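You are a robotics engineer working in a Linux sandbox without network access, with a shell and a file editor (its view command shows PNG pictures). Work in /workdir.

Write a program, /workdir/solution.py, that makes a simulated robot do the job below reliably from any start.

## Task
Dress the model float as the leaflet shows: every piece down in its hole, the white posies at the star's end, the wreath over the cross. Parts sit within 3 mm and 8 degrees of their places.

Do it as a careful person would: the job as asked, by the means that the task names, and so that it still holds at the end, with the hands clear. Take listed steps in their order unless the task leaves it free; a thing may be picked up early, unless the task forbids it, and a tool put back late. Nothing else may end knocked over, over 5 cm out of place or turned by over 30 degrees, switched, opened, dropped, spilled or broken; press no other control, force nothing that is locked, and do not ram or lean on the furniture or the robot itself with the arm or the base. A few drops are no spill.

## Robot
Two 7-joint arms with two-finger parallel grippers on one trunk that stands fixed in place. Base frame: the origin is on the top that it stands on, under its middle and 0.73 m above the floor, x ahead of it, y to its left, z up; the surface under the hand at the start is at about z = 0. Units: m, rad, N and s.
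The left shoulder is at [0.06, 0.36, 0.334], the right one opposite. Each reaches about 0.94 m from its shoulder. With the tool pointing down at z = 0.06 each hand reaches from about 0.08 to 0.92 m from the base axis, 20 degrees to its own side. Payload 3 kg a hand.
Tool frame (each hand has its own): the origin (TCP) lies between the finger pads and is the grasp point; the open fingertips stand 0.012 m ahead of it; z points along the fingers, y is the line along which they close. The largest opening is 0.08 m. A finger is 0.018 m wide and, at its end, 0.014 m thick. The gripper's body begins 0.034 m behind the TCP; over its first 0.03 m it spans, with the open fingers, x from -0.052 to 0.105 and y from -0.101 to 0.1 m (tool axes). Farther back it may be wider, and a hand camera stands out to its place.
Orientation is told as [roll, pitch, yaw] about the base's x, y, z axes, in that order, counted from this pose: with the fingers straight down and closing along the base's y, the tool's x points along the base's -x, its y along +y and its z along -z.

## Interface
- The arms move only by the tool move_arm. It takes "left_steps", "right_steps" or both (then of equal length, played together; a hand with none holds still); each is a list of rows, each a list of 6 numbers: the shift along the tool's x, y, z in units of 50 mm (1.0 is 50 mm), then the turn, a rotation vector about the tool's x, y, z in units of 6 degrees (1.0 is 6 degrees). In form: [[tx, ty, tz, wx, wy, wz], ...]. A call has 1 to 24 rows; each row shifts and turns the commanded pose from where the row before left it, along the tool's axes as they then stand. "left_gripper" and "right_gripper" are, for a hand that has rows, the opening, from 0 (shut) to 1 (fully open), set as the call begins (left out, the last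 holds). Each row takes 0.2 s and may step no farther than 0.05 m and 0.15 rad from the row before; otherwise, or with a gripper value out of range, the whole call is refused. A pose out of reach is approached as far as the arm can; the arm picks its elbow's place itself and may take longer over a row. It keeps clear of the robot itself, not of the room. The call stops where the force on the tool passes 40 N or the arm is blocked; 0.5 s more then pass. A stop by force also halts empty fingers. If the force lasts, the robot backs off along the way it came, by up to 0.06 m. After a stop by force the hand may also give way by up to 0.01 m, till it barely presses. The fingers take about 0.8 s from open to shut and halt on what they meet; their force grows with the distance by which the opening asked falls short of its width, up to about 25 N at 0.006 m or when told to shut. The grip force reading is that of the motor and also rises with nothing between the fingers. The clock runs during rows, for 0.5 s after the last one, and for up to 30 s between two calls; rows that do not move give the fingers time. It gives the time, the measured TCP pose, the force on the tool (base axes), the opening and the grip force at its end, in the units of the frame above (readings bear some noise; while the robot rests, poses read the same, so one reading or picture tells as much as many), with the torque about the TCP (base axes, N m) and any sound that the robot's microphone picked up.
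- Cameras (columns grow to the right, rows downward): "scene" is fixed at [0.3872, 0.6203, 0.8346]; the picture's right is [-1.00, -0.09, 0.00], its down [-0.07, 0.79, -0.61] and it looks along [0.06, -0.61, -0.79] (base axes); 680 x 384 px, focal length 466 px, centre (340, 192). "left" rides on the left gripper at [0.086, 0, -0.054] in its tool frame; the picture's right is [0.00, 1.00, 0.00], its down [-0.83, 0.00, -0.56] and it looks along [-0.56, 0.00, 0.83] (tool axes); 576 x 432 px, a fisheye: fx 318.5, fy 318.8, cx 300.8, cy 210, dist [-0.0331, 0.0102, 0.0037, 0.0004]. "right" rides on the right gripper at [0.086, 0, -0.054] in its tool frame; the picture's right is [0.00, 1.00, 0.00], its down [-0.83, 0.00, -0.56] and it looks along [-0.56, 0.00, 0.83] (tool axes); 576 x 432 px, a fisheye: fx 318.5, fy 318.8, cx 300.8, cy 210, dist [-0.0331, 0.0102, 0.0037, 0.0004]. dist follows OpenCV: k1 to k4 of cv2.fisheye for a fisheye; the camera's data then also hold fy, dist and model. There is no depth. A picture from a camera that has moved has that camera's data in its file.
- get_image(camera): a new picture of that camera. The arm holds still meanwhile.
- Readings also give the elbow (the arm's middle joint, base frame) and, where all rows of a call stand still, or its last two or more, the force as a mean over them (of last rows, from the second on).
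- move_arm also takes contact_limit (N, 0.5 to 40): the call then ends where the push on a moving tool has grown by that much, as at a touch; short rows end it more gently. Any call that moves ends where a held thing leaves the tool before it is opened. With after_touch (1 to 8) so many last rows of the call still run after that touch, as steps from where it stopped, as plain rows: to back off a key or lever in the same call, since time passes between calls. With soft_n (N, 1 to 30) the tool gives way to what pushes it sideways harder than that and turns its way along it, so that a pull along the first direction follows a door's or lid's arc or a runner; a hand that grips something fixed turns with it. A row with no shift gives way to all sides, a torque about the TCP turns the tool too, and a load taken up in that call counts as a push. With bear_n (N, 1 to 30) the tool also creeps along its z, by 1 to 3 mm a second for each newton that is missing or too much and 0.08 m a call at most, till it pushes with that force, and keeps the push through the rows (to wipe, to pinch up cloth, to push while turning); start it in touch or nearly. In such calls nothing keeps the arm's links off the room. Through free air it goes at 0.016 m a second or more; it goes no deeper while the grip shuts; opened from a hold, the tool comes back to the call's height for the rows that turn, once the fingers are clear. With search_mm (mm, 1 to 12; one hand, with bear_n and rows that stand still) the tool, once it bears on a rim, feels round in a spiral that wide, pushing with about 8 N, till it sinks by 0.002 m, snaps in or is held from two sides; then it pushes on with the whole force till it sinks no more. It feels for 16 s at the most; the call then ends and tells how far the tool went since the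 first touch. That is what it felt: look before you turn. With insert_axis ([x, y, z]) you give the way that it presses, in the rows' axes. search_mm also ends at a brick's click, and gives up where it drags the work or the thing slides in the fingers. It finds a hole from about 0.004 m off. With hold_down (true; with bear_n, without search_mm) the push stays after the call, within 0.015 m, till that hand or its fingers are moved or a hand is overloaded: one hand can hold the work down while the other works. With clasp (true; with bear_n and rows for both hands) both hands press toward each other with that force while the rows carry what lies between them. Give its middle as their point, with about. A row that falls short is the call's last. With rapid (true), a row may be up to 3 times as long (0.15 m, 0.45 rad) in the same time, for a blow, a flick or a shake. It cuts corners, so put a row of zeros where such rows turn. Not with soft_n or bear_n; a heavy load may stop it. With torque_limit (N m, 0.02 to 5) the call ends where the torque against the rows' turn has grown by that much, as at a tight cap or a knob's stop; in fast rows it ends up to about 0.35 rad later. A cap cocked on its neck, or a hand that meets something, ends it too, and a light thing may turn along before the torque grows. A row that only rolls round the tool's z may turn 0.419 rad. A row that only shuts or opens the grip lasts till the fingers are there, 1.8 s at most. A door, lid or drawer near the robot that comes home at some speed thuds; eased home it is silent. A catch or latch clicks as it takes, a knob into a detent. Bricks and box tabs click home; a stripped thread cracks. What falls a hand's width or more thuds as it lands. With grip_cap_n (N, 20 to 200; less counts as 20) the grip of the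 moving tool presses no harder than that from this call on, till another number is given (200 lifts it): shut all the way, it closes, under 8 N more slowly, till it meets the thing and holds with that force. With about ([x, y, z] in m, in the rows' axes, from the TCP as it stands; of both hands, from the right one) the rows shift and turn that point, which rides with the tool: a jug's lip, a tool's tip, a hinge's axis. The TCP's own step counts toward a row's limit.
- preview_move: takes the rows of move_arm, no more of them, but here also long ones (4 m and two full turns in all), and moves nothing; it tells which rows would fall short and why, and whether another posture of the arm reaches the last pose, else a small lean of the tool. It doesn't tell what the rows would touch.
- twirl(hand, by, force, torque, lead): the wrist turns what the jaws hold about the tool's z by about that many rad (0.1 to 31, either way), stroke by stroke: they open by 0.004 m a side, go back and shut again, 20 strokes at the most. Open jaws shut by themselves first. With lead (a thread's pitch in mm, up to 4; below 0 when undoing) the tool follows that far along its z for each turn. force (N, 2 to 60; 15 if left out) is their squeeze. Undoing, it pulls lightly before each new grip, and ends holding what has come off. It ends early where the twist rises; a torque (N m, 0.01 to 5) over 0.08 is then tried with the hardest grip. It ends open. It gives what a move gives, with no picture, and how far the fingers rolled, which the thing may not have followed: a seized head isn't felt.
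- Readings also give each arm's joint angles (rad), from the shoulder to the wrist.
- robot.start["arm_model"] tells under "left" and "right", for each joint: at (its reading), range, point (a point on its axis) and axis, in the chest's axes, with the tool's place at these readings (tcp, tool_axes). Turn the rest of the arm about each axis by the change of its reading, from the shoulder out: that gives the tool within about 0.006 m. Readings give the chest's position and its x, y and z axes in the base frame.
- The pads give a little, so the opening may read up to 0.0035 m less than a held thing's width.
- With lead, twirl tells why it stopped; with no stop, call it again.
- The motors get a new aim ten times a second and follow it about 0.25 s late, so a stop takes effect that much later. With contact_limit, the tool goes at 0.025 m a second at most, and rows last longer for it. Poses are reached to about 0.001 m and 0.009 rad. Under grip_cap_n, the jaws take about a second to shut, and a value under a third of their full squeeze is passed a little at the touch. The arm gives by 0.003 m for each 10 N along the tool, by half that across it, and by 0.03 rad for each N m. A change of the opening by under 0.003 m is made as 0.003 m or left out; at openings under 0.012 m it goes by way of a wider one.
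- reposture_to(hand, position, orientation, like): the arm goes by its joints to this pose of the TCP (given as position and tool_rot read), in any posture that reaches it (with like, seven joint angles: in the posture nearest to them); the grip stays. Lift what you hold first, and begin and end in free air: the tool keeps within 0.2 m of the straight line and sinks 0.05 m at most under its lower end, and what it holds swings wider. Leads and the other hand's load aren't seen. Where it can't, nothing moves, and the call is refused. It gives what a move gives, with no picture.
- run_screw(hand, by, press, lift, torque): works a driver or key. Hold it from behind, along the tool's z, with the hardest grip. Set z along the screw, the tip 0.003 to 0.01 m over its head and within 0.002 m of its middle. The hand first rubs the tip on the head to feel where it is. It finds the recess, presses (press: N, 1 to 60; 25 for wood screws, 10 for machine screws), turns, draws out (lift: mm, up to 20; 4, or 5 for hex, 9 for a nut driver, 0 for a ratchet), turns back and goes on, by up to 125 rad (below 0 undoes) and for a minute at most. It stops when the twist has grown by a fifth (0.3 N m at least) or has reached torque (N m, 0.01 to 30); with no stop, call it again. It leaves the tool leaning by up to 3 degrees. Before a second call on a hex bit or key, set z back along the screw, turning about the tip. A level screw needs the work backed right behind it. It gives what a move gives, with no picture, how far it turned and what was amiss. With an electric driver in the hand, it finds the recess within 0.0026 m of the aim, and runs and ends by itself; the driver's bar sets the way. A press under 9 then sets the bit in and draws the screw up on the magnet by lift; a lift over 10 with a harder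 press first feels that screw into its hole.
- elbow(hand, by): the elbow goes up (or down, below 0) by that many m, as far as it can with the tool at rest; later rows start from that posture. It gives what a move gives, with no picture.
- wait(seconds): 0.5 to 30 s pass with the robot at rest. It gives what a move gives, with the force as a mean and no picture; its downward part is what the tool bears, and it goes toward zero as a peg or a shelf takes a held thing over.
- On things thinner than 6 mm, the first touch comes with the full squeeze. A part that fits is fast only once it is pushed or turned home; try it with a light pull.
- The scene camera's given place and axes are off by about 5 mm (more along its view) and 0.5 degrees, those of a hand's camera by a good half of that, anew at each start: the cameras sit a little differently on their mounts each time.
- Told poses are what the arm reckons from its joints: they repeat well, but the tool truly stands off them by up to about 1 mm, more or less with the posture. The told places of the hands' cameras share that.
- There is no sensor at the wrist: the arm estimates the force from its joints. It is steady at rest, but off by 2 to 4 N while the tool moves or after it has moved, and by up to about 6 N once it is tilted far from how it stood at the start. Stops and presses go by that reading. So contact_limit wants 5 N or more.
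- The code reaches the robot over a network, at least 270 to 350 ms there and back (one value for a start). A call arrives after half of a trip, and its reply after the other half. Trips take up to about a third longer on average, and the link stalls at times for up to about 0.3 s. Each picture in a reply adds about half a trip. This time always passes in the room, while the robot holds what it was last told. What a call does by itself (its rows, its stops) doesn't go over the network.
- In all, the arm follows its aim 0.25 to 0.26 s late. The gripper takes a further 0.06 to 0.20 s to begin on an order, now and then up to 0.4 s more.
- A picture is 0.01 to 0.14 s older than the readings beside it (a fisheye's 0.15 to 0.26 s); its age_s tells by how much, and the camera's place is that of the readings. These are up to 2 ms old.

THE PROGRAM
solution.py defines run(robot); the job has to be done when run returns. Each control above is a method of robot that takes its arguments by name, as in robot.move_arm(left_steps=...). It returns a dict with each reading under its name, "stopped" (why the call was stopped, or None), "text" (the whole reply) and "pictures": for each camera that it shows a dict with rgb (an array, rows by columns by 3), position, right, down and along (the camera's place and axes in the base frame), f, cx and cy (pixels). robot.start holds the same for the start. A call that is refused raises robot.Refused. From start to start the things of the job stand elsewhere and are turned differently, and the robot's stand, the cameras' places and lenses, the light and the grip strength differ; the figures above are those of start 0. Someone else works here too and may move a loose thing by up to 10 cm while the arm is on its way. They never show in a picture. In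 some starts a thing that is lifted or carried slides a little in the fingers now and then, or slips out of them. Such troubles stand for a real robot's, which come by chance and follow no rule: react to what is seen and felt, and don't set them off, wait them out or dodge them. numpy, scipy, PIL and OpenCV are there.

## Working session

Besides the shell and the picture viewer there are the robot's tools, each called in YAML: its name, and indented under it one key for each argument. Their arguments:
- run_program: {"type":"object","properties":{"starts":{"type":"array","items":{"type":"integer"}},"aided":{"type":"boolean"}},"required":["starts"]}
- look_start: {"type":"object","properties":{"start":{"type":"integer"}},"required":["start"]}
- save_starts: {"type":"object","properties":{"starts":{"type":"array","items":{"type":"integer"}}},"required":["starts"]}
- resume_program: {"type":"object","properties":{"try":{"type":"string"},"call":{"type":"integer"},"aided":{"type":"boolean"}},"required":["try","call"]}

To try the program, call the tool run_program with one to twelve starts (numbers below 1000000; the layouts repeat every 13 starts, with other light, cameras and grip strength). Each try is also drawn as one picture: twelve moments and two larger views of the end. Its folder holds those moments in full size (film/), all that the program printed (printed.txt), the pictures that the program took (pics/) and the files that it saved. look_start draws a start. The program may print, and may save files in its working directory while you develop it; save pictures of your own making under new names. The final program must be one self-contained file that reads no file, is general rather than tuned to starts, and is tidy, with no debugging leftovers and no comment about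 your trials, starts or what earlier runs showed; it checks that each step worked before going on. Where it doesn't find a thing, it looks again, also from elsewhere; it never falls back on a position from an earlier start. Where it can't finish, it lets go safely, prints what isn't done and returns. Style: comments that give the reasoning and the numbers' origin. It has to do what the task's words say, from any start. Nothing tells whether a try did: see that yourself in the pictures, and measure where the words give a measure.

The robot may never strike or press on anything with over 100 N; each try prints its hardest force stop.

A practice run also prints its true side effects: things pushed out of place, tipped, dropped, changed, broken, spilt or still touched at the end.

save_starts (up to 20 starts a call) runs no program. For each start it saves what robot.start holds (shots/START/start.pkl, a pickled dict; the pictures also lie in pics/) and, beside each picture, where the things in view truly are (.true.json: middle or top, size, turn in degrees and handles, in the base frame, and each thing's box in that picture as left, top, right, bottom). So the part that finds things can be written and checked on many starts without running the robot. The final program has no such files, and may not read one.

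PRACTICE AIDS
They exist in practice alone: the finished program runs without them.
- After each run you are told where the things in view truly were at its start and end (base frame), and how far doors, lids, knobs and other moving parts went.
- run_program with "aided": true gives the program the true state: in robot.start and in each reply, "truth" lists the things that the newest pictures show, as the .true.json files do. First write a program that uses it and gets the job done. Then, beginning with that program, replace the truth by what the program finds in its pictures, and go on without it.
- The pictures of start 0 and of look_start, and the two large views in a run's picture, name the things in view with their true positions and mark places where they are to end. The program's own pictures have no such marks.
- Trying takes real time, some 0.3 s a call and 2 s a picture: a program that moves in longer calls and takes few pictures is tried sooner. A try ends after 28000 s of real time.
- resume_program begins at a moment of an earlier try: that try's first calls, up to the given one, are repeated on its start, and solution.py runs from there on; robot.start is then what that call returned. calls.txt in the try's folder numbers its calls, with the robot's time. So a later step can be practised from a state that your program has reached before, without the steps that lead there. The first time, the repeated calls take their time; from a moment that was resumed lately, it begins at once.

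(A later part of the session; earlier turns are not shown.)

```bash
cd /workdir; sed -n 200,430p src/60_plans.py
```

```text
    return [(gives[k], takes[k]) for k in np.argsort(-merit) if good[k]][:6]


def plan_place(arm, load, goal, near, wide):
    """The best tool pose that puts the load at the goal or turned alike, or None. `near` is a fine map of that spot."""
    count = TURNS[load.kind] or 36
    tools = goal @ pose((0, 0, 0), rot(np.outer(np.arange(count) * 2 * np.pi / count, UP))) @ inv(load.T)
    if tools[0, 2, 2] > -np.cos(58 * DEG):
        return None
    margin = clearance(near, tools, load.opening)
    spare, q = reachable(arm, tools, wide)
    merit = 200 * np.minimum(margin, 6 * MM) + 2 * np.minimum(spare, 0.5) - 0.2 * np.abs(q[:, 6] - arm.joints[6])
    good = (margin >= 2 * MM) & (spare > 0.12)
    return tools[np.argmax(np.where(good, merit, -np.inf))] if good.any() else None


def squareness(site, piece_axes, tool_axes):
    """The direction in the piece that the fingers should close along, of those that the site allows the nearest."""
    closing = tool_axes[..., :, 1]
    axis = piece_axes[:, "xyz".find(site.across)]  # "round" gives the last, z
    along = (closing @ axis)[..., None]
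    return unit(closing - along * axis if site.across == "round" else along * axis)


def askew_grips(piece, site, heights):
    """Tool poses and openings that fit into corners where the hand can't line up with the piece.

    The fingers close up to 42 degrees off square, and the piece turns square as they shut. Each row of
    numbers is the hand's lean and heading, the grip's shift along the piece, and how much less deep it is.
    """
    cloud = carry(piece.T, piece.model.cloud)

    def grips(rows):
        tools = ahead(pose(carry(piece.T, np.outer(site.height + rows[:, 3], UP)), leaning(rows)), -rows[:, 4])
        x, y, z = np.abs(carry(inv(tools), cloud) + (0, 0, 0.1)).T
        passed = (x < 11.5 * MM) & (z < 0.114)
        openings = 2 * ((y * passed).max(0) + FINGER_GAP)
        skew = angle(squareness(site, piece.T[:3, :3], tools[:, :3, :3]), tools[:, :3, 1])
        return tools, openings, skew, (skew < 42 * DEG) & (openings < OPEN) & ~((z < 0.068) & (x < 56 * MM)).any(0)

    def merit_of(rows):
        tools, openings, skew, fits = grips(rows)
        merit = -3 * skew - np.hypot(rows[:, 0], rows[:, 1]) - 60 * np.abs(rows[:, 3]) - 80 * rows[:, 4]
        body, tips = carry(tools[fits], BODY[::3]), carry(tools[fits], fingers(openings[fits], 4))
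        body = np.concatenate([body, body[:, ::2] - RUN_IN * tools[fits, None, :3, 2]], 1)
        for margin, weight in ((3 * MM, 3), (4.5 * MM, 1)):
            short = np.hstack([margin + MM - heights.room(body, margin), 1.8 * MM - heights.room(tips, margin)])
            merit[fits] -= weight * np.sqrt(np.clip(short / (5 * MM), 0, 1).sum(1))
        return np.where(fits, merit, -np.inf)

    # The fingertips have to pass a round piece's axis by 3 mm, or they squeeze it out.
    slide, shallow = 0 if site.across == "z" else 5 * MM, (12 if site.across in "xy" else 9) * MM
    tools, openings, _, fits = grips(best_of(merit_of, (-0.8, -0.8, -4, -slide, 0), (0.8, 0.8, 4, slide, shallow))[0])
    return tools[fits], openings[fits]


def square_grips(piece, site, heights):
    """Tool poses and openings for all the grips that line up with the piece."""
    tools = piece.T @ grips_at(piece.kind, site, 7.5, PITCHES[site.role])
    tools = tools[tools[:, 2, 2] < -0.5]
    # A low piece is taken a little above its axis, so that the fingertips stay off what it lies on.
    short = 1.6 * MM - heights.room(carry(tools, fingers(site.opening, 3)), 0).min(1, initial=1)
    tools = ahead(tools, np.maximum(short, 0) / tools[:, 2, 2])[short < 6 * MM]
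    return tools, np.full(len(tools), site.opening)


class Load(Thing):
    """A piece in the fingers, posed in the tool frame: as it was gripped, and as it was last seen."""

    def __init__(self, piece, tool, site, opening):
        super().__init__(piece.kind, piece.model, inv(tool) @ piece.T)
        # The pads turn it square and centre it.
        self.untouched, middle = self.T, spot(self.T, UP * site.height)
        square = swing(squareness(site, self.T[:3, :3], np.eye(3)), np.eye(3)[1])
        self.T = self.gripped = pose(middle * (1, 0, 1), square) @ shifted(self.T, -middle)
        self.opening, self.support, self.misses = opening, 1.0, 0


class Pick:
    """A way to take a piece: with which arm, at which site, tool pose and opening, and how good a way it is."""

    def __init__(self, piece, arm, site, tool, opening, margin, merit):
        self.piece, self.arm, self.site, self.tool = piece, arm, site, tool
        self.opening, self.margin, self.merit = opening, margin, merit

    @property
    def start(self):
        return ahead(self.tool, -RUN_IN)

    @property
    def load(self):
        return Load(self.piece, self.tool, self.site, self.opening)


def list_picks(piece, others, arms, grips=square_grips):
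    """All ways to take the piece that keep clear of the others."""
    without, within = spot_map(others, piece.centre), Heights([piece], piece.centre, 0.1, MM)
    wide, picks = table_map(others), []
    for rank, site in enumerate(SITES[piece.kind]):
        tools, openings = grips(piece, site, without)
        before = ahead(tools, -RUN_IN)
        margin = np.minimum(clearance(without, tools, openings), clearance(without, before, openings))
        good = (margin >= 2 * MM) & (tools[:, 2, 2] < -np.cos(51 * DEG))
        good &= within.room(carry(before, fingers(openings, 3)), MM).min(1, initial=1) > 0
        # An upright hand is the easiest to place with, and its camera should look down rather than along.
        skew = angle(squareness(site, piece.T[:3, :3], tools[:, :3, :3]), tools[:, :3, 1])
        merit = (300 * np.minimum(margin, 4.5 * MM) + 50 * margin - 2.5 * angle(tools[:, :3, 2], -UP) + 0.5 * tools[:, 2, 0]
                 - 6 * skew - 0.3 * rank - {"head": 0, "foot": 2, "other": 4}[site.role])
        best = np.argsort(np.where(good, -merit, np.inf))[:min(good.sum(), 200)]
        for arm in arms if len(best) else []:
            spare, q = reachable(arm, tools[best], wide)
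            ease = 2 * np.minimum(spare, 0.4) - 0.1 * np.abs(q[:, 6] - arm.joints[6]) + arm.sign * piece.centre[1]
            picks += [Pick(piece, arm, site, tools[k], openings[k], margin[k], merit[k] + ease[i])
                      for i, k in enumerate(best) if spare[i] > 0.12]
    return picks


# ---------------------------------------------------------------- making room

def in_the_way(pick, pieces):
    """Those of the pieces that the hand would meet."""
    tools = np.array([pick.tool, pick.start])
    hand = carry(tools, np.vstack([BODY, fingers(pick.opening)])).reshape(-1, 3)
    return [piece for piece in pieces if np.linalg.norm((piece.centre - pick.piece.centre)[:2]) < 0.2
            and Heights([piece], piece.centre, 0.09, 2 * MM).room(hand, 4 * MM).min() < MM]


def roominess(heights, table, points, level):
    """How much space these places leave for the fingers (6 cm is enough) and the palm (13 cm), and to the table's edge."""
    heights = heights.at_least(KEEP_OUT_MAP.map)
    return (2 * np.minimum(heights.apart(points, level + 0.008), 0.06) + np.minimum(heights.apart(points, level + 0.045), 0.13)
            + 3 * np.minimum(table.inside_by(points), 0.07) + 0.3 * np.minimum(table.inside_by(points), 0.2))


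def plan_rest(arm, load, things, table):
    """A tool pose that lays the load on an open part of the table, as flat as the hand can lean for."""
    rows = RANDOM.uniform((-0.8, -0.8, -np.pi), (0.8, 0.8, np.pi), (3000, 3))
    tools, lean = pose((0, 0, 0), leaning(rows)), np.hypot(rows[:, 0], rows[:, 1])
    lowest = np.minimum(carry(tools @ load.T, load.model.corners)[..., 2].min(1) - 0.5 * MM,
                        carry(tools, np.vstack([fingers(load.opening, 9), BODY[::9]]))[..., 2].min(1) - 3 * MM)
    centres = spot(tools @ load.T, load.model.centre)
    tools = shifted(tools, -np.c_[centres[:, :2], lowest])
    tools = tools[np.argsort(centres[:, 2] - lowest + 0.004 * lean + (lean > 50 * DEG))[:100]]
    wide, spots = table_map(things), np.mgrid[0.05:0.9:0.02, -0.7:0.7:0.02, 0:1].reshape(3, -1).T
    merit = (roominess(wide, table, spots, 0) - 0.05 * np.linalg.norm(spots - arm.tool[:3, 3], axis=1)
             - 0.5 * np.maximum(np.abs(np.linalg.norm((spots - arm.points[0])[:, :2], axis=1) - 0.5) - 0.17, 0))
    for _ in range(8):
        place = spots[merit.argmax()]
        there = shifted(tools, place)
        near = spot_map(things, place)
        spare = reachable(arm, there, wide)[0] * (near.room(carry(there @ load.T, load.model.cloud), 0.01).min(1) > 0)
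        good = np.flatnonzero((spare > 0.2) & (clearance(near, there, load.opening) >= 2 * MM))
        if len(good):
            return there[good[0]]
        merit[np.linalg.norm(spots - place, axis=1) < 0.06] = -np.inf
    raise Trouble(f"there is no room to lay the {load.kind} down")


class Push:
    """A way to shove a piece with a fingertip: the hand comes down at the tool pose and moves by the stroke."""

    def __init__(self, piece, arm, tool, opening, stroke, merit):
        self.piece, self.arm, self.tool, self.opening, self.stroke, self.merit = piece, arm, tool, opening, stroke, merit

    @property
    def start(self):
        return self.tool


def list_strokes(piece, others, near, table):
    """Level shifts that are open to the piece, each with the room that it wins; the best first."""
    axis, cloud = piece.T[:3, 2], carry(piece.T, piece.model.cloud)
    turns = np.arange(48) * 7.5 * DEG + np.arctan2(axis[1], axis[0])
    strokes = np.stack([np.cos(turns), np.sin(turns), 0 * turns], 1)[:, None] * np.arange(1, 10)[:, None] * 0.01
    # Shrunk by 3 mm, a wall doesn't bar the way of a piece that slides along it.
    sunk = min(near.room(cloud, -3 * MM).min(), 0) - 3 * MM
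    free = np.cumprod(near.room(cloud + strokes[:, :, None], -3 * MM).min(2) > sunk, axis=1) > 0
    points = carry(piece.T, np.outer([site.height for site in SITES[piece.kind][:2]], UP))
    wide, level = table_map(others), cloud[:, 2].min()
    won = (roominess(wide, table, points + strokes[:, :, None], level) - roominess(wide, table, points, level)).mean(2)
    if not TURNS[piece.kind] and abs(axis[2]) < 0.5:  # pushed from the side, a round piece rolls on and on
        won *= np.where(np.abs(np.sin(turns - turns[0])) < 0.3, 1, 0.3)[:, None]
    won = np.where(free, won - 0.1 * np.linalg.norm(strokes, axis=2), 0)
    return [(strokes[k, won[k].argmax()], won[k].max()) for k in np.argsort(-won.max(1)) if won[k].max() > 0.025]


def list_pushes(piece, others, arms, table):
    """Ways to shove the piece to where there is more room.

    The hand comes down as far as it can. Each row of numbers is its lean and heading, its
    opening, and where one fingertip stands: along the stroke and across it, from the piece's middle.
    """
    without, within = spot_map(others, piece.centre), Heights([piece], piece.centre, 0.24, MM)
    wide, pushes = table_map(others), []
    for stroke, won in list_strokes(piece, others, without, table)[:10]:
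        way, side = unit(stroke), np.cross(UP, unit(stroke))
        passed, soon = without.along(stroke).at_least(within.map), within.along(way * 9 * MM)

        def hands(rows, every):
            openings = np.where(rows[:, 3] > 0.012, rows[:, 3], 0)
            tools = pose(piece.centre + rows[:, 4:] @ [way, side], leaning(rows))
            tools = shifted(tools, -tools[:, :3, 1] * (openings[:, None] / 2 + 7 * MM) - tools[:, :3, 2] * 12 * MM)
            tips = carry(tools, fingers(openings, every))
            lift = np.outer(-np.minimum(passed.room(carry(tools, BODY[::every]), 3 * MM).min(1) - 3 * MM,
                                        passed.room(tips, 3 * MM).min(1) - 1.5 * MM), UP)
            tips += lift[:, None]
            bite = -soon.room(tips, 0)
            touch = bite > 0
            off_line = np.abs((((tips - piece.centre) @ side) * touch).sum(1)) / np.maximum(touch.sum(1), 1)
            merit = np.minimum(bite.max(1), 10 * MM) - 0.5 * off_line - 0.003 * np.hypot(rows[:, 0], rows[:, 1])
            return shifted(tools, lift), openings, merit - 0.2 * np.maximum(np.abs(rows[:, 5]) - 0.01, 0)

        rows = best_of(lambda rows: hands(rows, 3)[2], (-0.7, -0.7, -4, -0.02, -piece.model.radius - 0.02, -0.02),
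                       (0.7, 0.7, 4, 0.06, piece.model.radius, 0.02))[0]
        tools, openings, merit = hands(rows, 1)
        good = np.flatnonzero(merit > 2 * MM)
        for arm in arms if len(good) else []:
            spare = np.minimum(reachable(arm, tools[good], wide)[0], reachable(arm, shifted(tools[good], stroke), wide)[0])
            pushes += [Push(piece, arm, tools[k], openings[k], stroke, 300 * merit[k] + 20 * won) for k in good[spare > 0.12]]
        if len(pushes) > 40:
            break
    return pushes
```

```bash
cd /workdir; cat src/70_job.py
```

```text
# ---------------------------------------------------------------- the job

# The sweep over the table: the spot that a camera looks at, its heading (degrees) and its lean (rad).
# Each part of the table shows in three pictures or more, and the headings differ enough to calibrate by.
SWEEP = {"right": [(0.66, -0.3, 45, 0), (0.7, -0.15, 0, 0.15), (0.55, -0.38, -45, 0),
                   (0.43, 0, -60, 0.1), (0.43, 0, 45, 0), (0.43, 0.02, 110, 0.3)],
         "left": [(0.3, 0.3, 0, 0.1), (0.45, 0.02, 45, 0), (0.43, 0, -45, 0),
                  (0.4, 0.02, -120, 0.2), (0.15, 0.17, -135, 0.25), (0.2, 0.2, -45, 0)]}
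# How far a piece may be from where it was gripped (tool axes), and how far from a guess once it has slid.
FIRM = np.array([1 * MM, 1.5 * MM, 1 * MM, 2 * DEG, 1.5 * DEG, 5 * DEG])
SLID = np.array([4 * MM, 1.5 * MM, 4 * MM, 3 * DEG, 8 * DEG, 8 * DEG])
PATIENCE = 10  # setbacks in a row before a step is put off
ROUNDS = 2     # times that the steps are gone through


class Job:
    def __init__(self, robot):
        readings = dict(robot.start)
        self.arms = left, right = [Arm(robot, side, readings) for side in ("left", "right")]
        left.other, right.other = right, left
        self.scene, self.sure = None, False  # what lies where, and whether that still holds
        self.setbacks, self.tried = 0, []    # since the last success: their number, and the tool poses that the hand came down to

    # ------------------------------------------------------------ moving and looking

    def go(self, arm, goal, heights, opening=None):
        """Take the tool to the goal; where rows can't, by way of a change of posture high over everything."""
        path, stopped = find_path(arm, goal, heights), OUT_OF_REACH
        if path and opening is not None and opening > arm.width + 5 * MM and path[0][2, 3] > arm.tool[2, 3] + 0.01:
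            arm.follow([path.pop(0)])  # the fingers open only once they are up
        if path:
            stopped = arm.follow(path, opening=opening, preview=True)
        if stopped == OUT_OF_REACH:
            over_all = UNSEEN.at_least(TALLEST + 0.04)
            spare, q = reachable(arm, goal[None], heights)
            q, spare = arm.solve(clear_above(goal, arm.load, over_all, 0)[None], q, 6)
            if spare[0] > 0:
                arm.follow([clear_above(arm.tool, arm.load, over_all, 0)])
                if arm.tool[2, 3] > TALLEST:
                    arm.take_posture(q[0])
                    stopped = arm.follow([goal], opening=opening, preview=True)
        if stopped:
            raise (Hitch if stopped == OUT_OF_REACH else Trouble)(f"the {arm.side} hand didn't get to its aim: {stopped}")

    def park(self, arm, heights, work):
        """Take the arm out of the way of the other one's work."""
        posture = waiting_posture(arm, work)
        if np.abs(posture - arm.joints).max() > 0.3:
            if not (arm.tool[2, 3] > 0.35 and arm.tool[1, 3] * arm.sign > 0.5):
                self.go(arm, home(arm), heights)
            if np.abs(posture - arm.joints).max() > 0.3:
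                arm.take_posture(posture)

    def look(self, arm, expected=None):
        """A picture, in which the load is measured first: it may have slid."""
        view = arm.look()
        if arm.load:
            self.find_load(arm, view, expected)
        view.robot_parts += [holder.held for holder in self.arms if holder.load]
        return view

    def look_at(self, arm, target, heading, lean=0.45, distance=0.2, heights=None):
        """Take the camera over a target; unless told otherwise, so high that a thing that was moved isn't hit."""
        scenery = None if heights is UNSEEN else self.scene.heights()
        heights, target = heights or self.scene.safe_heights(), np.asarray(target)
        self.park(arm.other, heights, target)
        self.go(arm, viewpoint(arm, target, heading, lean, distance, heights, scenery), heights,
                opening=None if arm.load else OPEN)
        return self.look(arm)

    def find_load(self, arm, view, expected):
        load, tool = arm.load, arm.tool
        if arm.width < 4 * MM:  # the thinnest part of any piece is an 8 mm pin
            arm.load = None
            raise Trouble(f"the {load.kind} has slipped out of the fingers")
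        others = self.scene.around(arm.held, 0)
        best = Fit(load.model, tool @ load.gripped, [view], FIRM, tool, others, spreads=(5, 2.5, 1.5))
        if best.support < 0.55:
            # It slides between the pads and turns about the line that they close along.
            slides = RANDOM.normal(size=(1500, 6)) * (7 * MM, 0, 11 * MM, 0, 12 * DEG, 0)
            poses = tool @ pose(slides[:, :3], rot(slides[:, 3:])) @ load.gripped
            backdrop = [Backdrop(view, self.scene.table, self.scene.things)]
            guesses = list(poses[np.argsort(-judge(backdrop, load.model, poses, every=2)[0])[:6]])
            guesses += [tool @ between(load.gripped, load.untouched, share) for share in (0, 0.5, 1)]
            guesses += [] if expected is None else [expected]
            slid = max((Fit(load.model, T, [view], SLID, tool, others, spreads=(6, 4, 2.5, 1.5)) for T in guesses),
                       key=lambda fit: fit.support)
            if slid.support > best.support + 0.12:
                best, load.gripped = slid, inv(tool) @ slid.T
        load.T, load.support = inv(tool) @ best.T, best.support

    # ------------------------------------------------------------ taking stock

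    def survey(self):
        """Look over the whole table from above all that can stand on it, then nearer by for what is still missing."""
        sweeps = {arm: [] for arm in self.arms}
        for arm in self.arms:
            if arm.width < 4 * MM:
                arm.load = None
        for arm in self.arms:
            shift = RANDOM.uniform(-25, 25) if self.scene else 0  # a second sweep shouldn't miss what the first did
            for x, y, heading, lean in SWEEP[arm.side]:
                with contextlib.suppress(Hitch):
                    sweeps[arm].append(self.look_at(arm, (x, y, 0), (heading + shift) * DEG, lean, 0.39, UNSEEN))
        views = [view for arm in self.arms for view in sweeps[arm]]
        untuned = [arm for arm in self.arms[::-1] if not arm.calibrated]
        for arm in untuned:
            arm.mount[:], arm.white[:] = np.eye(4), table_colour(sweeps[arm])
        scene = Scene(views, self.arms)
        for arm in untuned:
            calibrate(scene.float, sweeps[arm], arm.mount)
        backdrops = scene.take_stock(views, self.scene)
        self.scene = scene
        for arm in untuned:
            self.tune(arm, sweeps[arm])
        for place in scene.hiding_places(backdrops) if scene.lacks() else []:
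            if scene.lacks():
                with contextlib.suppress(Hitch):
                    self.search(place)
        self.sure = True

    def tune(self, arm, far_views):
        """Near views of the float tell a camera's shift on its mount from its turn; far ones alone can't."""
        scene, facing_in = self.scene, -arm.sign * 45 * DEG
        views = [self.look_at(arm, spot(scene.float.T, (0, 0, 0.09)), facing_in + turn * DEG, lean, 0.19, scene.heights())
                 for turn, lean in ((-90, 0.5), (0, 0.3), (90, 0.5))]
        calibrate(scene.float, far_views + views, arm.mount, scene.but(scene.float))
        for view in views:
            scene.confirm([view])
        arm.calibrated = True

    def search(self, place, guesses=()):
        """Look at a place from three sides for missing pieces, with the arm that is half stretched there."""
        scene = self.scene
        arm = min(self.arms, key=lambda arm: abs(np.linalg.norm((place - arm.points[0])[:2]) - 0.45) + bool(arm.load))
        out = place - arm.points[0]
        views = [self.look_at(arm, place, np.arctan2(out[1], out[0]) + turn * DEG, 0.35, 0.26) for turn in (-80, 0, 80)]
        scene.confirm(views)
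        scene.find_pieces([Backdrop(view, scene.table, scene.things) for view in views], guesses)

    def find_again(self, piece):
        """Find a piece that was let go of or pushed; it may have rolled on."""
        missing = self.scene.missing(piece.kind)
        self.search(piece.centre, [Thing(piece.kind, piece.model, piece.T, FREE)])
        if self.scene.missing(piece.kind) >= missing:
            raise Trouble(f"the {piece.kind} isn't where it was left")

    def measure(self, piece, views):
        """Find the piece and what stands near it as this hand's camera sees them."""
        scene = self.scene
        scene.confirm(views[-1:])
        for other in scene.loose:
            if other is not piece and np.linalg.norm(other.centre - piece.centre) < 0.16:
                fit = Fit(other.model, other.T, views, other.slack / 2, others=scene.around(other))
                if fit.count > 25 and fit.support > 0.55 and (other.slack is FLAT or len(views) > 2):
                    other.T = fit.T
        fit = scene.fit(piece, views[-1:] if piece.slack is FLAT else views, spreads=(6, 4, 2, 1.5))
        if fit.support < 0.35:
            raise Trouble(f"the {piece.kind} isn't where it was")

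    def inspect(self):
        """Whether every piece shows in its place, seen from the float's four sides. Those that don't are struck out."""
        scene, views = self.scene, []
        for arm in self.arms:
            for turn in (0, 90):
                views.append(self.look_at(arm, spot(scene.float.T, (0, 0, 0.12)), -arm.sign * (45 + turn) * DEG, 0.6, 0.3))
        scene.confirm(views)
        for place, piece in list(scene.seated.items()):
            fit = Fit(piece.model, piece.T, views, FREE / 2, others=scene.around(piece), spreads=(4, 2, 1.5))
            if fit.count > 30 and (fit.support < 0.35 or not sits_at(piece.kind, fit.T, piece.T, 3 * MM)):
                del scene.seated[place]
        return len(scene.seated) == len(PLACES)

    # ------------------------------------------------------------ taking a piece

    def best_first(self, moves):
        """Picks or pushes by their merit; those like one that led nowhere come later."""
        def merit(move):
            return move.merit - sum(0.5 + 2 * (angle(T[:3, 0], move.tool[:3, 0]) < 15 * DEG) for T in self.tried
                                    if np.linalg.norm((T - move.tool)[:3, 3]) < 0.02)
        return sorted(moves, key=merit, reverse=True)

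    def choose_pick(self, pieces, places, arms):
        """The best way to take one of the pieces that leads on to one of the places; else one to lay it down by."""
        scene, spare, seen = self.scene, [], set()
        for grips in (square_grips, askew_grips):
            picks = self.best_first([pick for piece in pieces for pick in list_picks(piece, scene.but(piece), arms, grips)])
            for pick in picks if places else []:
                load = pick.load
                like = (pick.arm, pick.site, *np.round(load.T[:3, 2], 1), round(load.T[2, 3] / (3 * MM)),
                        *np.round(load.T[:3, 0] * bool(TURNS[load.kind]), 1))
                if like not in seen and len(seen) < 40:
                    seen.add(like)
                    if (pick.site.role == "head" and self.choose_place(pick.arm, load, places)
                            or pick.site.role == "foot" and plan_handover(pick.arm, load, scene.safe_heights())):
                        return pick
            spare += picks
            if any(pick.margin > 3 * MM for pick in spare):
                break
        for pick in spare:  # only a hand that stands across the piece by 40 degrees can lean far enough to lay it flat
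            pick.merit += 4 * min(angle(pick.tool[:3, 2], -pick.piece.T[:3, 2]), 45 * DEG)
        return next(iter(self.best_first(spare)), None)

    def choose_push(self, piece, arms):
        if piece.T[2, 2] > 0.99 and piece.T[2, 3] > 0.015:  # it stands in a hole
            return None
        return next(iter(self.best_first(list_pushes(piece, self.scene.but(piece), arms, self.scene.table))), None)

    def choose_clearing(self, piece):
        """A pick or a push that takes a neighbour out of the hand's way to the piece."""
        scene = self.scene
        fixed, neighbours = [*scene.fixtures, *scene.seated.values()], [other for other in scene.loose if other is not piece]
        picks = [pick for grips in (square_grips, askew_grips) for pick in list_picks(piece, fixed, self.arms, grips)]
        crowds = sorted((in_the_way(pick, neighbours) for pick in self.best_first(picks)[:60]), key=len)
        for other in dict.fromkeys(other for crowd in crowds for other in crowd):
            if move := self.choose_pick([other], [], self.arms) or self.choose_push(other, self.arms):
                return move
        return None

    def hover(self, move, choose):
        """Measure a piece from near by, choose the move anew and bring the hand over its start. Gives that move, or None."""
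        arm, piece, scene = move.arm, move.piece, self.scene
        # One view places a piece that rests on a known level; a leaning one needs views from several sides.
        views = [self.look_at(arm, piece.centre, heading_of(move.tool) + turn * DEG)
                 for turn in ((0,) if piece.slack is FLAT else (-70, 70, 0))]
        self.measure(piece, views)
        for _ in range(3):
            if not (move := choose()):
                raise Hitch(f"seen from near by, the {piece.kind} can't be got at")
            self.tried.append(move.tool)
            self.go(arm, clear_above(move.start, None, scene.heights(), 0.03), scene.heights(), move.opening)
            before, point = piece.T, spot(inv(piece.T), move.tool[:3, 3])
            views.append(self.look(arm))
            self.measure(piece, views)
            shift = spot(piece.T - before, point)
            if np.linalg.norm(shift) < 2 * MM:
                break
            self.tried.pop()
        move.tool = shifted(move.tool, shift)
        return move

    def take(self, pick, places):
        arm, piece = pick.arm, pick.piece
        pick = self.hover(pick, lambda: self.choose_pick([piece], places, [arm]))
        if not arm.feel_to([pick.start, pick.tool]):
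            arm.follow([ahead(arm.tool, -0.01)])
            raise Trouble(f"the hand met something on its way to the {piece.kind}")
        self.close_on(arm, piece, pick.site, pick.opening)
        self.scene.loose.remove(piece)
        arm.follow([raised(arm.tool, 0.03)], step=0.006)
        self.look(arm)

    def close_on(self, arm, piece, site, opening):
        arm.grip(0)
        # The pads give by up to 3.5 mm; a piece that is gripped askew may turn square only once it is lifted.
        if not site.width - 6 * MM < arm.width < max(site.width + 5 * MM, opening - 4 * MM):
            arm.grip(opening)
            arm.follow([ahead(arm.tool, -RUN_IN)])
            raise Trouble(f"the fingers didn't close on the {piece.kind} as they should")
        arm.load = Load(piece, arm.tool, site, opening)

    def push(self, push):
        arm, piece = push.arm, push.piece
        push = self.hover(push, lambda: self.choose_push(piece, [arm]))
        if not arm.feel_to([push.tool]):
            arm.follow([raised(arm.tool, 0.02)])
            raise Trouble(f"the hand met something on its way down to the {piece.kind}")
        arm.feel_to([shifted(push.tool, push.stroke)])
        piece.T = shifted(piece.T, (arm.tool - push.tool)[:3, 3] * (1, 1, 0))
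        back = shifted(arm.tool, -4 * MM * unit(push.stroke))
        arm.follow([back, raised(back, 0.03)], step=0.006)
        self.scene.loose.remove(piece)
        self.find_again(piece)

    def lay_down(self, arm):
        scene, load = self.scene, arm.load
        tool = plan_rest(arm, load, scene.things, scene.table)
        scene.confirm([self.look_at(arm, spot(tool @ load.T, load.model.centre), heading_of(tool))])
        tool = plan_rest(arm, load, scene.things, scene.table)  # it may have slid on the way
        self.go(arm, clear_above(tool, load, scene.heights(), 0.02), scene.heights())
        arm.feel_to([tool])
        piece, arm.load = arm.held, None
        arm.grip(max(load.opening, arm.width + 2 * FINGER_GAP))
        arm.follow([raised(arm.tool, 0.04)], step=0.006)
        self.find_again(piece)

    def hand_over(self, giver, give, take):
        """The other hand takes the piece by its head, from where its own camera sees it."""
        taker, load, site, heights = giver.other, giver.load, SITES[giver.load.kind][0], self.scene.safe_heights()
        planned, grip = load.T, inv(give @ load.T) @ take
        self.park(taker, heights, give[:3, 3])
        self.go(giver, give, heights)
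        self.look(giver)
        if not sits_at(load.kind, load.T, planned, 2.5 * MM):
            return  # it has slid, so the meeting is planned anew
        piece, views = giver.held, []
        self.go(taker, ahead(piece.T @ grip, -0.09), heights, site.opening)
        try:
            for back in (0.035, 0):
                views.append(taker.look())
                fit = Fit(piece.model, giver.held.T, views, np.array([2.5 * MM] * 3 + [2 * DEG] * 3), spreads=(6, 4, 2, 1.5))
                if fit.support < 0.35:
                    raise Hitch(f"the {load.kind} isn't where the {giver.side} hand should hold it")
                piece.T = fit.T if TURNS[load.kind] else turned_like(fit.T, piece.T, 0)
                if not taker.feel_to([ahead(piece.T @ grip, -back)]):
                    raise Hitch("the hands met")
            self.close_on(taker, piece, site, site.opening)
        except Trouble:
            taker.follow([ahead(take, -0.1)], step=0.02)
            self.look(giver)
            raise
        giver.load = None
        giver.grip(load.opening + 4 * MM)
        giver.follow([ahead(giver.tool, -0.08)], step=0.02)
        self.park(giver, heights, take[:3, 3])
        self.look(taker)

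    # ------------------------------------------------------------ putting it in

    def choose_place(self, arm, load, places):
        """The first of the places that the load can be put into, and the tool's pose for that."""
        scene = self.scene
        for place in places:
            if place.kind == load.kind:
                goal = scene.goal(place)
                tool = plan_place(arm, load, goal, spot_map(scene.things, goal[:3, 3]), scene.heights())
                if tool is not None:
                    return place, tool
        return None

    def measure_goal(self, place, view):
        """Where the piece is to end as this camera sees it; what carries it stands a little loose in its own hole."""
        scene = self.scene
        scene.confirm([view])
        if not place.on:
            return scene.goal(place)
        carrier = scene.seated[place.on]
        play = np.array([MM, MM, 1e-6, 1 * DEG, 1 * DEG, 3 * DEG])
        fit = Fit(carrier.model, carrier.T, [view], play, carrier.T, scene.around(carrier), spreads=(4, 2, 1.5))
        return (fit.T if fit.support > 0.4 else carrier.T) @ inv(place.on.T) @ place.T

    def seat(self, arm, place, tool):
        scene, load = self.scene, arm.load
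        scene.confirm([self.look_at(arm, scene.goal(place)[:3, 3], heading_of(tool))])
        if not (choice := self.choose_place(arm, load, [place])):
            return
        goal, tool = scene.goal(place), choice[1]
        near = spot_map(scene.things, goal[:3, 3])
        depth = -near.room(carry(goal, load.model.cloud), MM).min()  # how far it has to go in
        # A square peg that didn't go in is tried turned a little, one way and then the other.
        twist = flat_pose(0, 0, 0, bool(TURNS[load.kind]) * (0, 0, 3, -3, 6, -6)[load.misses % 6] * DEG)
        self.go(arm, clear_above(tool, load, scene.heights(), depth + 0.02), scene.heights())
        for lift in (depth + 4 * MM, -2 * MM):
            goal = turned_like(self.measure_goal(place, self.look(arm)), arm.held.T, TURNS[load.kind])
            tool = goal @ twist @ inv(load.T)
            if not clearance(near, tool[None], load.opening)[0]:
                return  # it has slid, so the way in is planned anew
            arm.feel_to([raised(tool, max(depth + 4 * MM, arm.tool[2, 3] - tool[2, 3])), raised(tool, lift)], step=0.02 if lift > 0 else 0.004)
        if arm.tool[2, 3] - tool[2, 3] > 3 * MM:
            arm.feel_for_hole()
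        self.look(arm, expected=goal)
        if not sits_at(load.kind, arm.held.T @ inv(twist), goal, 3.5 * MM):
            arm.follow([raised(arm.tool, depth + 0.02)], step=0.006)
            load.misses += 1
            raise Hitch(f"the {load.kind} doesn't go into its place")
        arm.load = None
        arm.grip(load.opening)
        arm.follow([raised(arm.tool, 0.05)], step=0.0125)
        view = self.look(arm)
        piece = Thing(load.kind, load.model, goal, SETTLED * (1, 1, 1, 1, 1, 4))
        fit = scene.fit(piece, [view], spreads=(4, 2, 1.5))
        if fit.support < 0.35 or not sits_at(load.kind, piece.T, goal, 2.5 * MM):
            raise Trouble(f"the {load.kind} didn't stay in its place")
        scene.seat(place)

    # ------------------------------------------------------------ the whole

    def due(self, step):
        """The step's open places that can be filled; after three setbacks another one comes first."""
        seated = self.scene.seated
        places = [place for place in PLACES if place.step == step and place not in seated and (not place.on or place.on in seated)]
        turn = self.setbacks // 3 % max(len(places), 1)
        return places[turn:] + places[:turn]

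    def advance(self, places):
        """Do the next thing toward filling one of the places."""
        scene = self.scene
        if arm := next((arm for arm in self.arms if arm.load), None):
            wanted = arm.load.support > 0.4 and arm.load.misses < 6 and any(place.kind == arm.load.kind for place in places)
            if wanted and (choice := self.choose_place(arm, arm.load, places)):
                self.seat(arm, *choice)
            elif wanted and (meetings := plan_handover(arm, arm.load, scene.safe_heights())):
                self.hand_over(arm, *meetings[RANDOM.integers(len(meetings)) if self.setbacks else 0])
            else:
                self.lay_down(arm)
            return
        pieces = [piece for piece in scene.loose if any(piece.kind == place.kind for place in places)]
        if not pieces:
            raise Trouble(f"no {places[0].kind} is to be seen")
        move = self.choose_pick(pieces, places, self.arms)
        for piece in pieces:
            move = move or self.choose_push(piece, self.arms) or self.choose_clearing(piece)
        if isinstance(move, Pick):
            self.take(move, places if move.piece in pieces else [])
        elif move:
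            self.push(move)
        else:
            self.search(pieces[0].centre)
            raise Hitch(f"the {pieces[0].kind} can't be got at")

    def fill(self, step):
        """Fill the places of one step of the leaflet. After a trouble, and after every fourth hitch, the table is surveyed anew."""
        self.setbacks, self.tried, moves = 0, [], 0
        while self.setbacks < PATIENCE and moves < 3 * PATIENCE:
            try:
                if not self.sure:
                    self.survey()
                if not (places := self.due(step)):
                    return
                self.advance(places)
                moves += 1
                if len(self.due(step)) < len(places):
                    self.setbacks, self.tried, moves = 0, [], 0
            except Trouble as trouble:
                print(f"Setback: {trouble}.")
                self.setbacks += 1
                self.sure = self.sure and isinstance(trouble, Hitch) and self.setbacks % 4 > 0

    def run(self):
        for _ in range(ROUNDS):
            for step in sorted({place.step for place in PLACES}):
                self.fill(step)
            with contextlib.suppress(Trouble):
                if self.scene and self.inspect():
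                    break
            self.sure = False
        for arm in self.arms:
            with contextlib.suppress(Trouble):
                if arm.load:
                    self.lay_down(arm)
            with contextlib.suppress(Trouble):
                self.park(arm, UNSEEN, home(arm.other)[:3, 3])
        left_open = [place.kind for place in PLACES if not self.scene or place not in self.scene.seated]
        print("Not in place: " + ", ".join(left_open) + "." if left_open else "The float is dressed.")


def run(robot):
    Job(robot).run()
```

```bash
cd /workdir; cat dev/hook.py dev/lg.sh dev/ov.py dev/util.py dev/sub.py; ls dev; for s in 0 2 5 8 10 12; do wc runs/015_start$s/log.txt runs/015_start$s/printed.txt; done; df -h /workdir /tmp
```

```text
# ---- dev hook
import pickle as _pk, time as _tm, sys as _sys, builtins as _bi, functools as _ft
np.set_printoptions(precision=2,suppress=True,linewidth=220)
_log=open('log.txt','w',buffering=1)
def log(*a): _bi.print(*a,file=_log)
def print(*a): _bi.print(f'[{_N[0]}]',*a); log('PRINT',*a)
_order=Arm.order; _look=Arm.look; _N=[0,0]; _J=[None]; _TR=[None]
def _o(self,control,**k):
    _N[0]+=1; st=_order(self,control,**k); r=self.readings
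    rows=k.get(self.side+'_steps',[]); opt={a.replace(self.side+'_','')[:4]:(round(b,2) if isinstance(b,float) else b) for a,b in k.items() if not a.endswith('_steps') and a not in('like','position','orientation','hand','insert_axis')}
    log(f"    [{_N[0]}] t{r['t']:.0f} {self.side[0]} {control[:4]} n{len(rows)}",*[f'{a}={b}' for a,b in opt.items()],(self.tool[:3,3]*1e3).round(1),'q',self.joints.round(1),'F',self.reading('force').round(0),'w%.1f'%(self.width*1e3),(st or '')[:110].replace('the force on the tool changed by as much as was asked','TOUCH').split(';')[0], r['text'][r['text'].find('search'):][:200] if 'search_mm' in k else '', 'SOUND '+str(r.get('sound')) if r.get('sound') else '')
    return st
def _l(self,*a,**k):
    _N[0]+=1; _N[1]+=1; r=self.robot.get_image
    class P:
        def get_image(s,**kw):
            x=r(**kw); p=dict(x['pictures'][self.side]); p['reading']={a:b for a,b in self.readings.items() if a not in('pictures','truth','arm_model','text')}; p['truth']=_TR[0]=x.get('truth'); p['mount']=self.mount.copy(); p['white']=self.white.copy(); p['side']=self.side
            p['load']=None if self.load is None else (self.load.kind,self.load.T,self.load.gripped)
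            S=_J[0].scene; p['things']=[(t.kind,t.T,t.slack is FLAT) for t in S.things] if S else []
            q=dict(p); q['rgb']=cv2.imencode('.png',np.asarray(p['rgb']))[1]; _pk.dump(q,open('v%03d.pkl'%_N[1],'wb')); return x
    keep=self.robot; self.robot=P()
    try: v=_look(self,*a,**k)
    finally: self.robot=keep
    v.name='v%03d'%_N[1]; log(f'    [{_N[0]}] look',self.side,v.name); return v
_follow=Arm.follow
def _fo(self,goals,*a,**k):
    if k.get('preview'):
        rb=self.robot
        class P:
            Refused=rb.Refused
            def __getattr__(s,n): return getattr(rb,n)
            def preview_move(s,**kw):
                _N[0]+=1; r=rb.preview_move(**kw)
                if 'every row is in reach' not in r['text']: log(f'    [{_N[0]}] PREVIEW',r['text'][:330])
                return r
        self.robot=P()
        try: return _follow(self,goals,*a,**k)
        finally: self.robot=rb
    return _follow(self,goals,*a,**k)
Arm.follow=_fo
_fp=find_path
def find_path(arm,goal,heights):
    r=_fp(arm,goal,heights)
    if r is None: log('    NOPATH',arm.side,(arm.tool[:3,3]*1e3).round(),(goal[:3,3]*1e3).round())
    return r
Arm.order=_o; Arm.look=_l
_NAME={id(m):k for k,m in [*MODELS.items(),('float',FLOAT),('board',BOARD),('leaflet',LEAFLET)]}
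_fit=Fit.__init__
def _f(self,model,T,views,*a,**k):
    _fit(self,model,T,views,*a,**k)
    f=_sys._getframe(1); who=f.f_code.co_name
    if who=='fit': who=f.f_back.f_code.co_name
    if who in('rate','<genexpr>') or self.count==0: return
    c=spot(self.T,model.centre); d=(c-spot(T,model.centre))*1e3; tr=''
    for t in _TR[0] or []:
        if _NAME[id(model)].split()[-1] in t['name'] and np.linalg.norm(c-t['centre'])<.02: tr='true-err %s'%((c-t['centre'])*1e3).round(1)
    log(f'      fit {who} {_NAME[id(model)]} n{self.count} s{self.support:.2f} w{self.weakest:.2f} d{d.round(1)} r{(turn_of(self.T[:3,:3]@T[:3,:3].T)/DEG).round(1)}',tr)
Fit.__init__=_f
def _d(x):
    if isinstance(x,Pick): return f"<{x.piece.kind} {(x.piece.centre*1e3).round()} {x.arm.side} {x.site.role}{x.site.height*1e3:.0f} m{x.margin*1e3:.1f} tilt{angle(x.tool[:3,2],-UP)/DEG:.0f} op{x.opening*1e3:.0f} sk{angle(squareness(x.site,x.piece.T[:3,:3],x.tool[:3,:3]),x.tool[:3,1])/DEG:.0f} ptilt{angle(x.piece.T[:3,2],UP)/DEG:.0f}>"
    if isinstance(x,Push): return f"<PUSH {x.piece.kind} {(x.piece.centre*1e3).round()} {x.arm.side} by {(x.stroke*1e3).round()} z{x.tool[2,3]*1e3:.0f} op{x.opening*1e3:.0f} merit{x.merit:.1f}>"
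    if isinstance(x,Arm): return x.side
    if isinstance(x,Place): return f'{x.kind}@{(x.T[:2,3]*1e3).round()}'
    if isinstance(x,np.ndarray) and x.shape==(3,): return str((x*1e3).round())
    if isinstance(x,Thing): return f'{x.kind}{(x.centre*1e3).round()}'
    return ''
def _wrap(name):
    fn=getattr(Job,name,None)
    if fn is None: return
    def w(self,*a,**k):
        _J[0]=self; t=_tm.process_time()
        if name not in('choose_pick','choose_push','find_load','run'): log('>',name,*map(_d,a))
        r=fn(self,*a,**k)
        if name=='run': import resource; print('END cpu %.0f rss %d MB t %.0f'%(_tm.process_time(),resource.getrusage(0).ru_maxrss/1024,self.arms[0].readings['t']))
        if name=='search': S=self.scene; log('  searched: missing',{k:S.missing(k) for k in MODELS if S.missing(k)},[_d(p)+('' if p.slack is FLAT else 'FREE')+' %.2f'%p.support for p in S.loose if np.linalg.norm(p.centre-a[0])<.1])
        if name in('choose_pick','choose_push'): log('  chose',_d(r),'%.1fs'%(_tm.process_time()-t))
        if name=='find_load': L=a[0].load; log('      load',L.kind,(L.T[:3,3]*1e3).round(1),L.T[:3,2].round(3),'s%.2f'%L.support)
        if name=='tune': log('  mount',(a[0].mount[:3,3]*1e3).round(1),(turn_of(a[0].mount[:3,:3])/DEG).round(2))
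        if name=='survey':
            S=self.scene; log('  scene float',(S.float.T[:2,3]*1e3).round(),round(np.arctan2(S.float.T[1,0],S.float.T[0,0])/DEG,1),'boards',len(S.boards),'seated',len(S.seated),'missing',{k:S.missing(k) for k in MODELS if S.missing(k)},'odd',[_d(p)+('' if p.slack is FLAT else 'FREE') for p in S.loose if p.T[2,2]<.99],'cpu %.0f'%(_tm.process_time()-t))
        return r
    setattr(Job,name,w)
for _n in 'run survey tune choose_pick take hand_over seat find_load lay_down push search choose_push choose_clearing inspect'.split(): _wrap(_n)
#!/bin/bash
# brief log: steps, prints, stops
grep -E '^>|PRINT|scene|search|stopped|SOUND' runs/$1/log.txt | cut -c1-${2:-150} | awk '!(p==$0){print} {p=$0}'
from dev.util import *
import sys
run=sys.argv[1]; ns=[int(a) for a in sys.argv[2:]]
S=1.5 if len(ns)<=4 else 1
sheet([over(run,n,S) for n in ns],2 if len(ns)<=4 else 3)
from lib import *
import pickle,glob,time,json
np.set_printoptions(precision=2,suppress=True,linewidth=200)
def load(f): return pickle.load(open(f,'rb'))
def toolpose(r,h): return pose(r[h+'_position'],Rotation.from_euler('xyz',r[h+'_tool_rot']).as_matrix()@FINGERS_DOWN)
def mkview(f,h,mount):
    p=load(f); v=View(p,mount,np.ones(3),toolpose(p['reading'],h),p['reading'][h+'_width']); v.name=f.split('/')[-1][:-4]; v.p=p; return v
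def draw(view,things,S=3,crop=None,others=True):
    im=cv2.resize(view.rgb[:,:,::-1],None,fx=S,fy=S,interpolation=cv2.INTER_CUBIC)
    for t in things:
        P,N,_=outline(view,t.model,t.T,[o for o in things if o is not t] if others else [],3 if t.model.radius<.1 else 6)
        for u in view.project(carry(t.T,P)): cv2.circle(im,tuple(int(x) for x in ((u+.5)*S-.5)*16),16,(255,0,0) if t.model.radius<.1 else (255,0,255),-1,cv2.LINE_AA,4)
    if crop is not None:
        c,w,h=crop; u=((view.project(np.array(c))+.5)*S).astype(int); im=cv2.copyMakeBorder(im,h,h,w,w,0); u=np.clip(u,0,np.array(im.shape[1::-1])-[2*w,2*h]); im=im[u[1]+h//2:u[1]+h//2+h,u[0]+w//2:u[0]+w//2+w]
    return im
def sheet(ims,cols,out='pics/a.png'):
    H=max(i.shape[0] for i in ims);W=max(i.shape[1] for i in ims)
    o=np.zeros((H*((len(ims)+cols-1)//cols),W*cols,3),np.uint8)
    for k,i in enumerate(ims): o[H*(k//cols):H*(k//cols)+i.shape[0],W*(k%cols):W*(k%cols)+i.shape[1]]=i
    cv2.imwrite(out,o)
SURV={int(d.split('start')[1]):d for d in sorted(glob.glob('runs/007_*')+glob.glob('runs/008_*'))}
def truth(s):
    T={}
    for c in ('scene','left','right'):
        for t in json.load(open(f'shots/{s}/pics/000_{c}.true.json'))['things']: T[(t['name'],tuple(t['centre']))]=t
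    return list(T.values())
def yaw(T): return np.degrees(np.arctan2(T[1,0],T[0,0]))
def ortho(view,T,model,z0,z1,half,S=8):
    # picture of the plane through the axis, facing the camera
    e=spot(inv(T),view.eye); u=unit(np.cross([0,0,1],e))
    zz=np.arange(z1,z0,-1/S); xx=np.arange(-half,half,1/S)
    P=(xx[None,:,None]*u+zz[:,None,None]*UP)*MM
    px=view.project(carry(T,P.reshape(-1,3))).reshape(len(zz),len(xx),2).astype(np.float32)
    im=cv2.remap(view.rgb[:,:,::-1],px,None,cv2.INTER_CUBIC)
    pts,_,_=outline(view,model,T,[],1)
    n=np.cross(u,UP); t=(0-e@n)/((pts-e)@n); Q=(e+(pts-e)*t[:,None])/MM
    for q in Q: cv2.circle(im,(int((q@u+half)*S),int((z1-q[2])*S)),1,(255,0,0),-1)
    for z in range(int(z0)//10*10+10,int(z1),10):
        y=int((z1-z)*S); cv2.line(im,(0,y),(12,y),(0,255,255),1); cv2.putText(im,str(z),(12,y+4),0,.4,(0,255,255),1)
    for x in range(-half//5*5,half,5): X=int((x+half)*S); cv2.line(im,(X,0),(X,10 if x%10 else 20),(0,255,255),1)
    return im
def surv(s,hands=('right','left')):
    C=load('dev/cal.pkl')[s]
    return [mkview(f,h,C[h][0]) for h in hands for f in sorted(glob.glob(f'{SURV[s]}/{h[0]}?.pkl'))],C[hands[0]][1]
def orthophoto(v,z,x0,x1,y0,y1,S):
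    xs=np.arange(x1,x0,-1e-3/S); ys=np.arange(y1,y0,-1e-3/S)
    P=np.stack([*np.meshgrid(xs,ys,indexing='ij'),np.full((len(xs),len(ys)),z)],-1)
    return cv2.remap(v.rgb[:,:,::-1],v.project(P).astype(np.float32),None,cv2.INTER_CUBIC)
def plan(v,T,z,hx,hy,S=3,grid=20):
    xs=np.arange(-hx,hx,1/S); ys=np.arange(hy,-hy,-1/S)
    X,Y=np.meshgrid(xs,ys); P=np.stack([X,Y,np.full(X.shape,z)],-1)*MM
    im=cv2.remap(v.rgb[:,:,::-1],v.project(carry(T,P.reshape(-1,3))).reshape(*X.shape,2).astype(np.float32),None,cv2.INTER_CUBIC)
    for x in range(-(hx//grid)*grid,hx,grid):
        cv2.putText(im,str(x),(int((x+hx)*S)-8,12),0,.35,(0,255,255))
        for y in range(-(hy//grid)*grid,hy,grid): cv2.circle(im,(int((x+hx)*S),int((hy-y)*S)),1,(255,255,0),-1)
    for y in range(-(hy//grid)*grid,hy,grid): cv2.putText(im,str(y),(0,int((hy-y)*S)+4),0,.35,(0,255,255))
    return im
def rv(run,n):
    p=load(f'runs/{run}/v%03d.pkl'%n); p['rgb']=cv2.imdecode(p['rgb'],1); h=p['side']
    o='left' if h=='right' else 'right'; v=View(p,p['mount'],p.get('white',np.ones(3)),toolpose(p['reading'],h),p['reading'][h+'_width'],[Thing('hand',Model(gripper_solids(p['reading'][o+'_width']),spacing=None),toolpose(p['reading'],o))]); v.p=p; v.name='v%03d'%n; v.side=h; return v
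def label(im,t): im=np.ascontiguousarray(im); cv2.putText(im,t,(4,16),0,.55,(0,255,255),2); return im
def show(run,ns,cols=4,S=.75): sheet([label(cv2.resize(rv(run,n).rgb[:,:,::-1],None,fx=S,fy=S),str(n)) for n in ns],cols)
KIND={'gilt candlestick':'candlestick','little lantern':'lantern','brass knocker':'knocker','white posy':'white posy','pink posy':'pink posy','little taper':'taper','wooden cross':'cross','yellow wreath':'wreath'}
def tthing(t):
    if t['name']=='model float': return Thing('float',FLOAT,flat_pose(*t['centre'][:2],0,t['yaw']*DEG))
    m=MODELS[KIND[t['name']]]; A=rot(UP*t['yaw']*DEG)@rot((t['tilt']*DEG,0,0)); return Thing(KIND[t['name']],m,pose(t['centre']-A@m.centre,A))
ALL={**MODELS,'float':FLOAT,'board':BOARD,'leaflet':LEAFLET,'stand':STAND}
def things_of(v): return [Thing(k,ALL[k],T,FLAT if f else FREE) for k,T,f in v.p['things']]
def over(run,n,S=2,nxt=True):
    v=rv(run,n); src=v
    if nxt:
        try: src=rv(run,n+1)
        except Exception: pass
    th=[t for t in things_of(src) if t.kind not in('stand',)]
    if v.p['load']: k,T,G=(src.p['load'] if src.p['load'] and src.side==v.side else v.p['load']); th.append(Thing(k,MODELS[k],v.tool@T))
    return label(draw(v,th,S),str(n))
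class Rb: pass
def job_at(run,n,s=None):
    v=rv(run,n); s=int(run.split('start')[1])%13 if s is None else s
    r=Rb(); r.start=load(f'shots/{s}/start.pkl'); J=Job(r); J.arms[0].readings.update(v.p['reading'])
    S=Scene.__new__(Scene); th=things_of(v); S.arms=J.arms; g=lambda k:[t for t in th if t.kind==k]
    S.stand,S.float,S.boards,S.leaflet=g('stand')[0],g('float')[0],g('board'),(g('leaflet')+[None])[0]
    S.table=load(f'/tmp/prep{22 if s==9 else s}.pkl')[0].table; S.loose=[]; S.seated={}
    for t in th:
        if t.kind in MODELS:
            pl=[p for p in PLACES if p.kind==t.kind and sits_at(t.kind,t.T,S.goal(p),.003)]
            if pl: S.seated[pl[0]]=t
            else: S.loose.append(t)
    J.scene=S
    if v.p['load']:
        k,T,G=v.p['load']; a=[a for a in J.arms if a.side==v.side][0]; a.load=Load(Thing(k,MODELS[k],a.tool@T),a.tool,SITES[k][0],SITES[k][0].opening); a.load.T=T; a.load.gripped=G
    return J,v
def desc(p): return f"{p.arm.side[0]} {p.site.role}{p.site.height*1e3:.0f} m{p.margin*1e3:.1f} tilt{np.degrees(angle(p.tool[:3,2],-UP)):.0f} pitch{np.degrees(angle(p.tool[:3,2],-p.piece.T[:3,2])):.0f}"
def sub(f,a,b,n=1):
    f='/workdir/'+f; s=open(f).read(); assert s.count(a)>=1,(f,a); open(f,'w').write(s.replace(a,b) if n==0 else s.replace(a,b,n))
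def cut(f,a,b,new=''):
    f='/workdir/'+f; s=open(f).read(); i=s.index(a); j=s.index(b,i) if b else len(s); open(f,'w').write(s[:i]+new+s[j:])
ba.py
base.py
bleft.pkl
bright.pkl
c1.py
c2.py
c3.py
cal.pkl
cal.py
cal9r.npy
colours.pkl
f1.py
f2.py
f3.py
f4.py
f5.py
f6.py
f7.py
geo.py
h1.py
hook.py
kin0.py
lg.sh
m9.pkl
mo.py
mont.py
ov.py
p1.py
p2.py
p3.py
p4.py
p5.py
p6.py
p7.py
prof.py
r1.py
scene0.pkl
scene1.pkl
scene10.pkl
scene11.pkl
scene12.pkl
scene2.pkl
scene22.pkl
scene3.pkl
scene4.pkl
scene5.pkl
scene6.pkl
scene7.pkl
scene8.pkl
sub.py
t.py
t1.py
t2.py
t3.py
t4.py
t5.py
t6.py
t7.py
t8.py
t9.py
util.py
w1.py
w2.py
w3.py
w4.py
w5.py
x1.py
x2.py
  3295  48677 262621 runs/015_start0/log.txt
   117   1433   8542 runs/015_start0/printed.txt
  3412  50110 271163 total
 1147 18420 97601 runs/015_start2/log.txt
   32   187  1524 runs/015_start2/printed.txt
 1179 18607 99125 total
  1788  28345 151817 runs/015_start5/log.txt
    41    340   2353 runs/015_start5/printed.txt
  1829  28685 154170 total
  118  1746  9118 runs/015_start8/log.txt
   31   175  1438 runs/015_start8/printed.txt
  149  1921 10556 total
  6148  90707 490467 runs/015_start10/log.txt
   107   1162   6934 runs/015_start10/printed.txt
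  6255  91869 497401 total
  5234  75628 417997 runs/015_start12/log.txt
   107   1269   6912 runs/015_start12/printed.txt
  5341  76897 424909 total
Filesystem      Size  Used Avail Use% Mounted on
/dev/vda        252G  6.7G   75G   9% /
/dev/vda        252G  6.7G   75G   9% /
```

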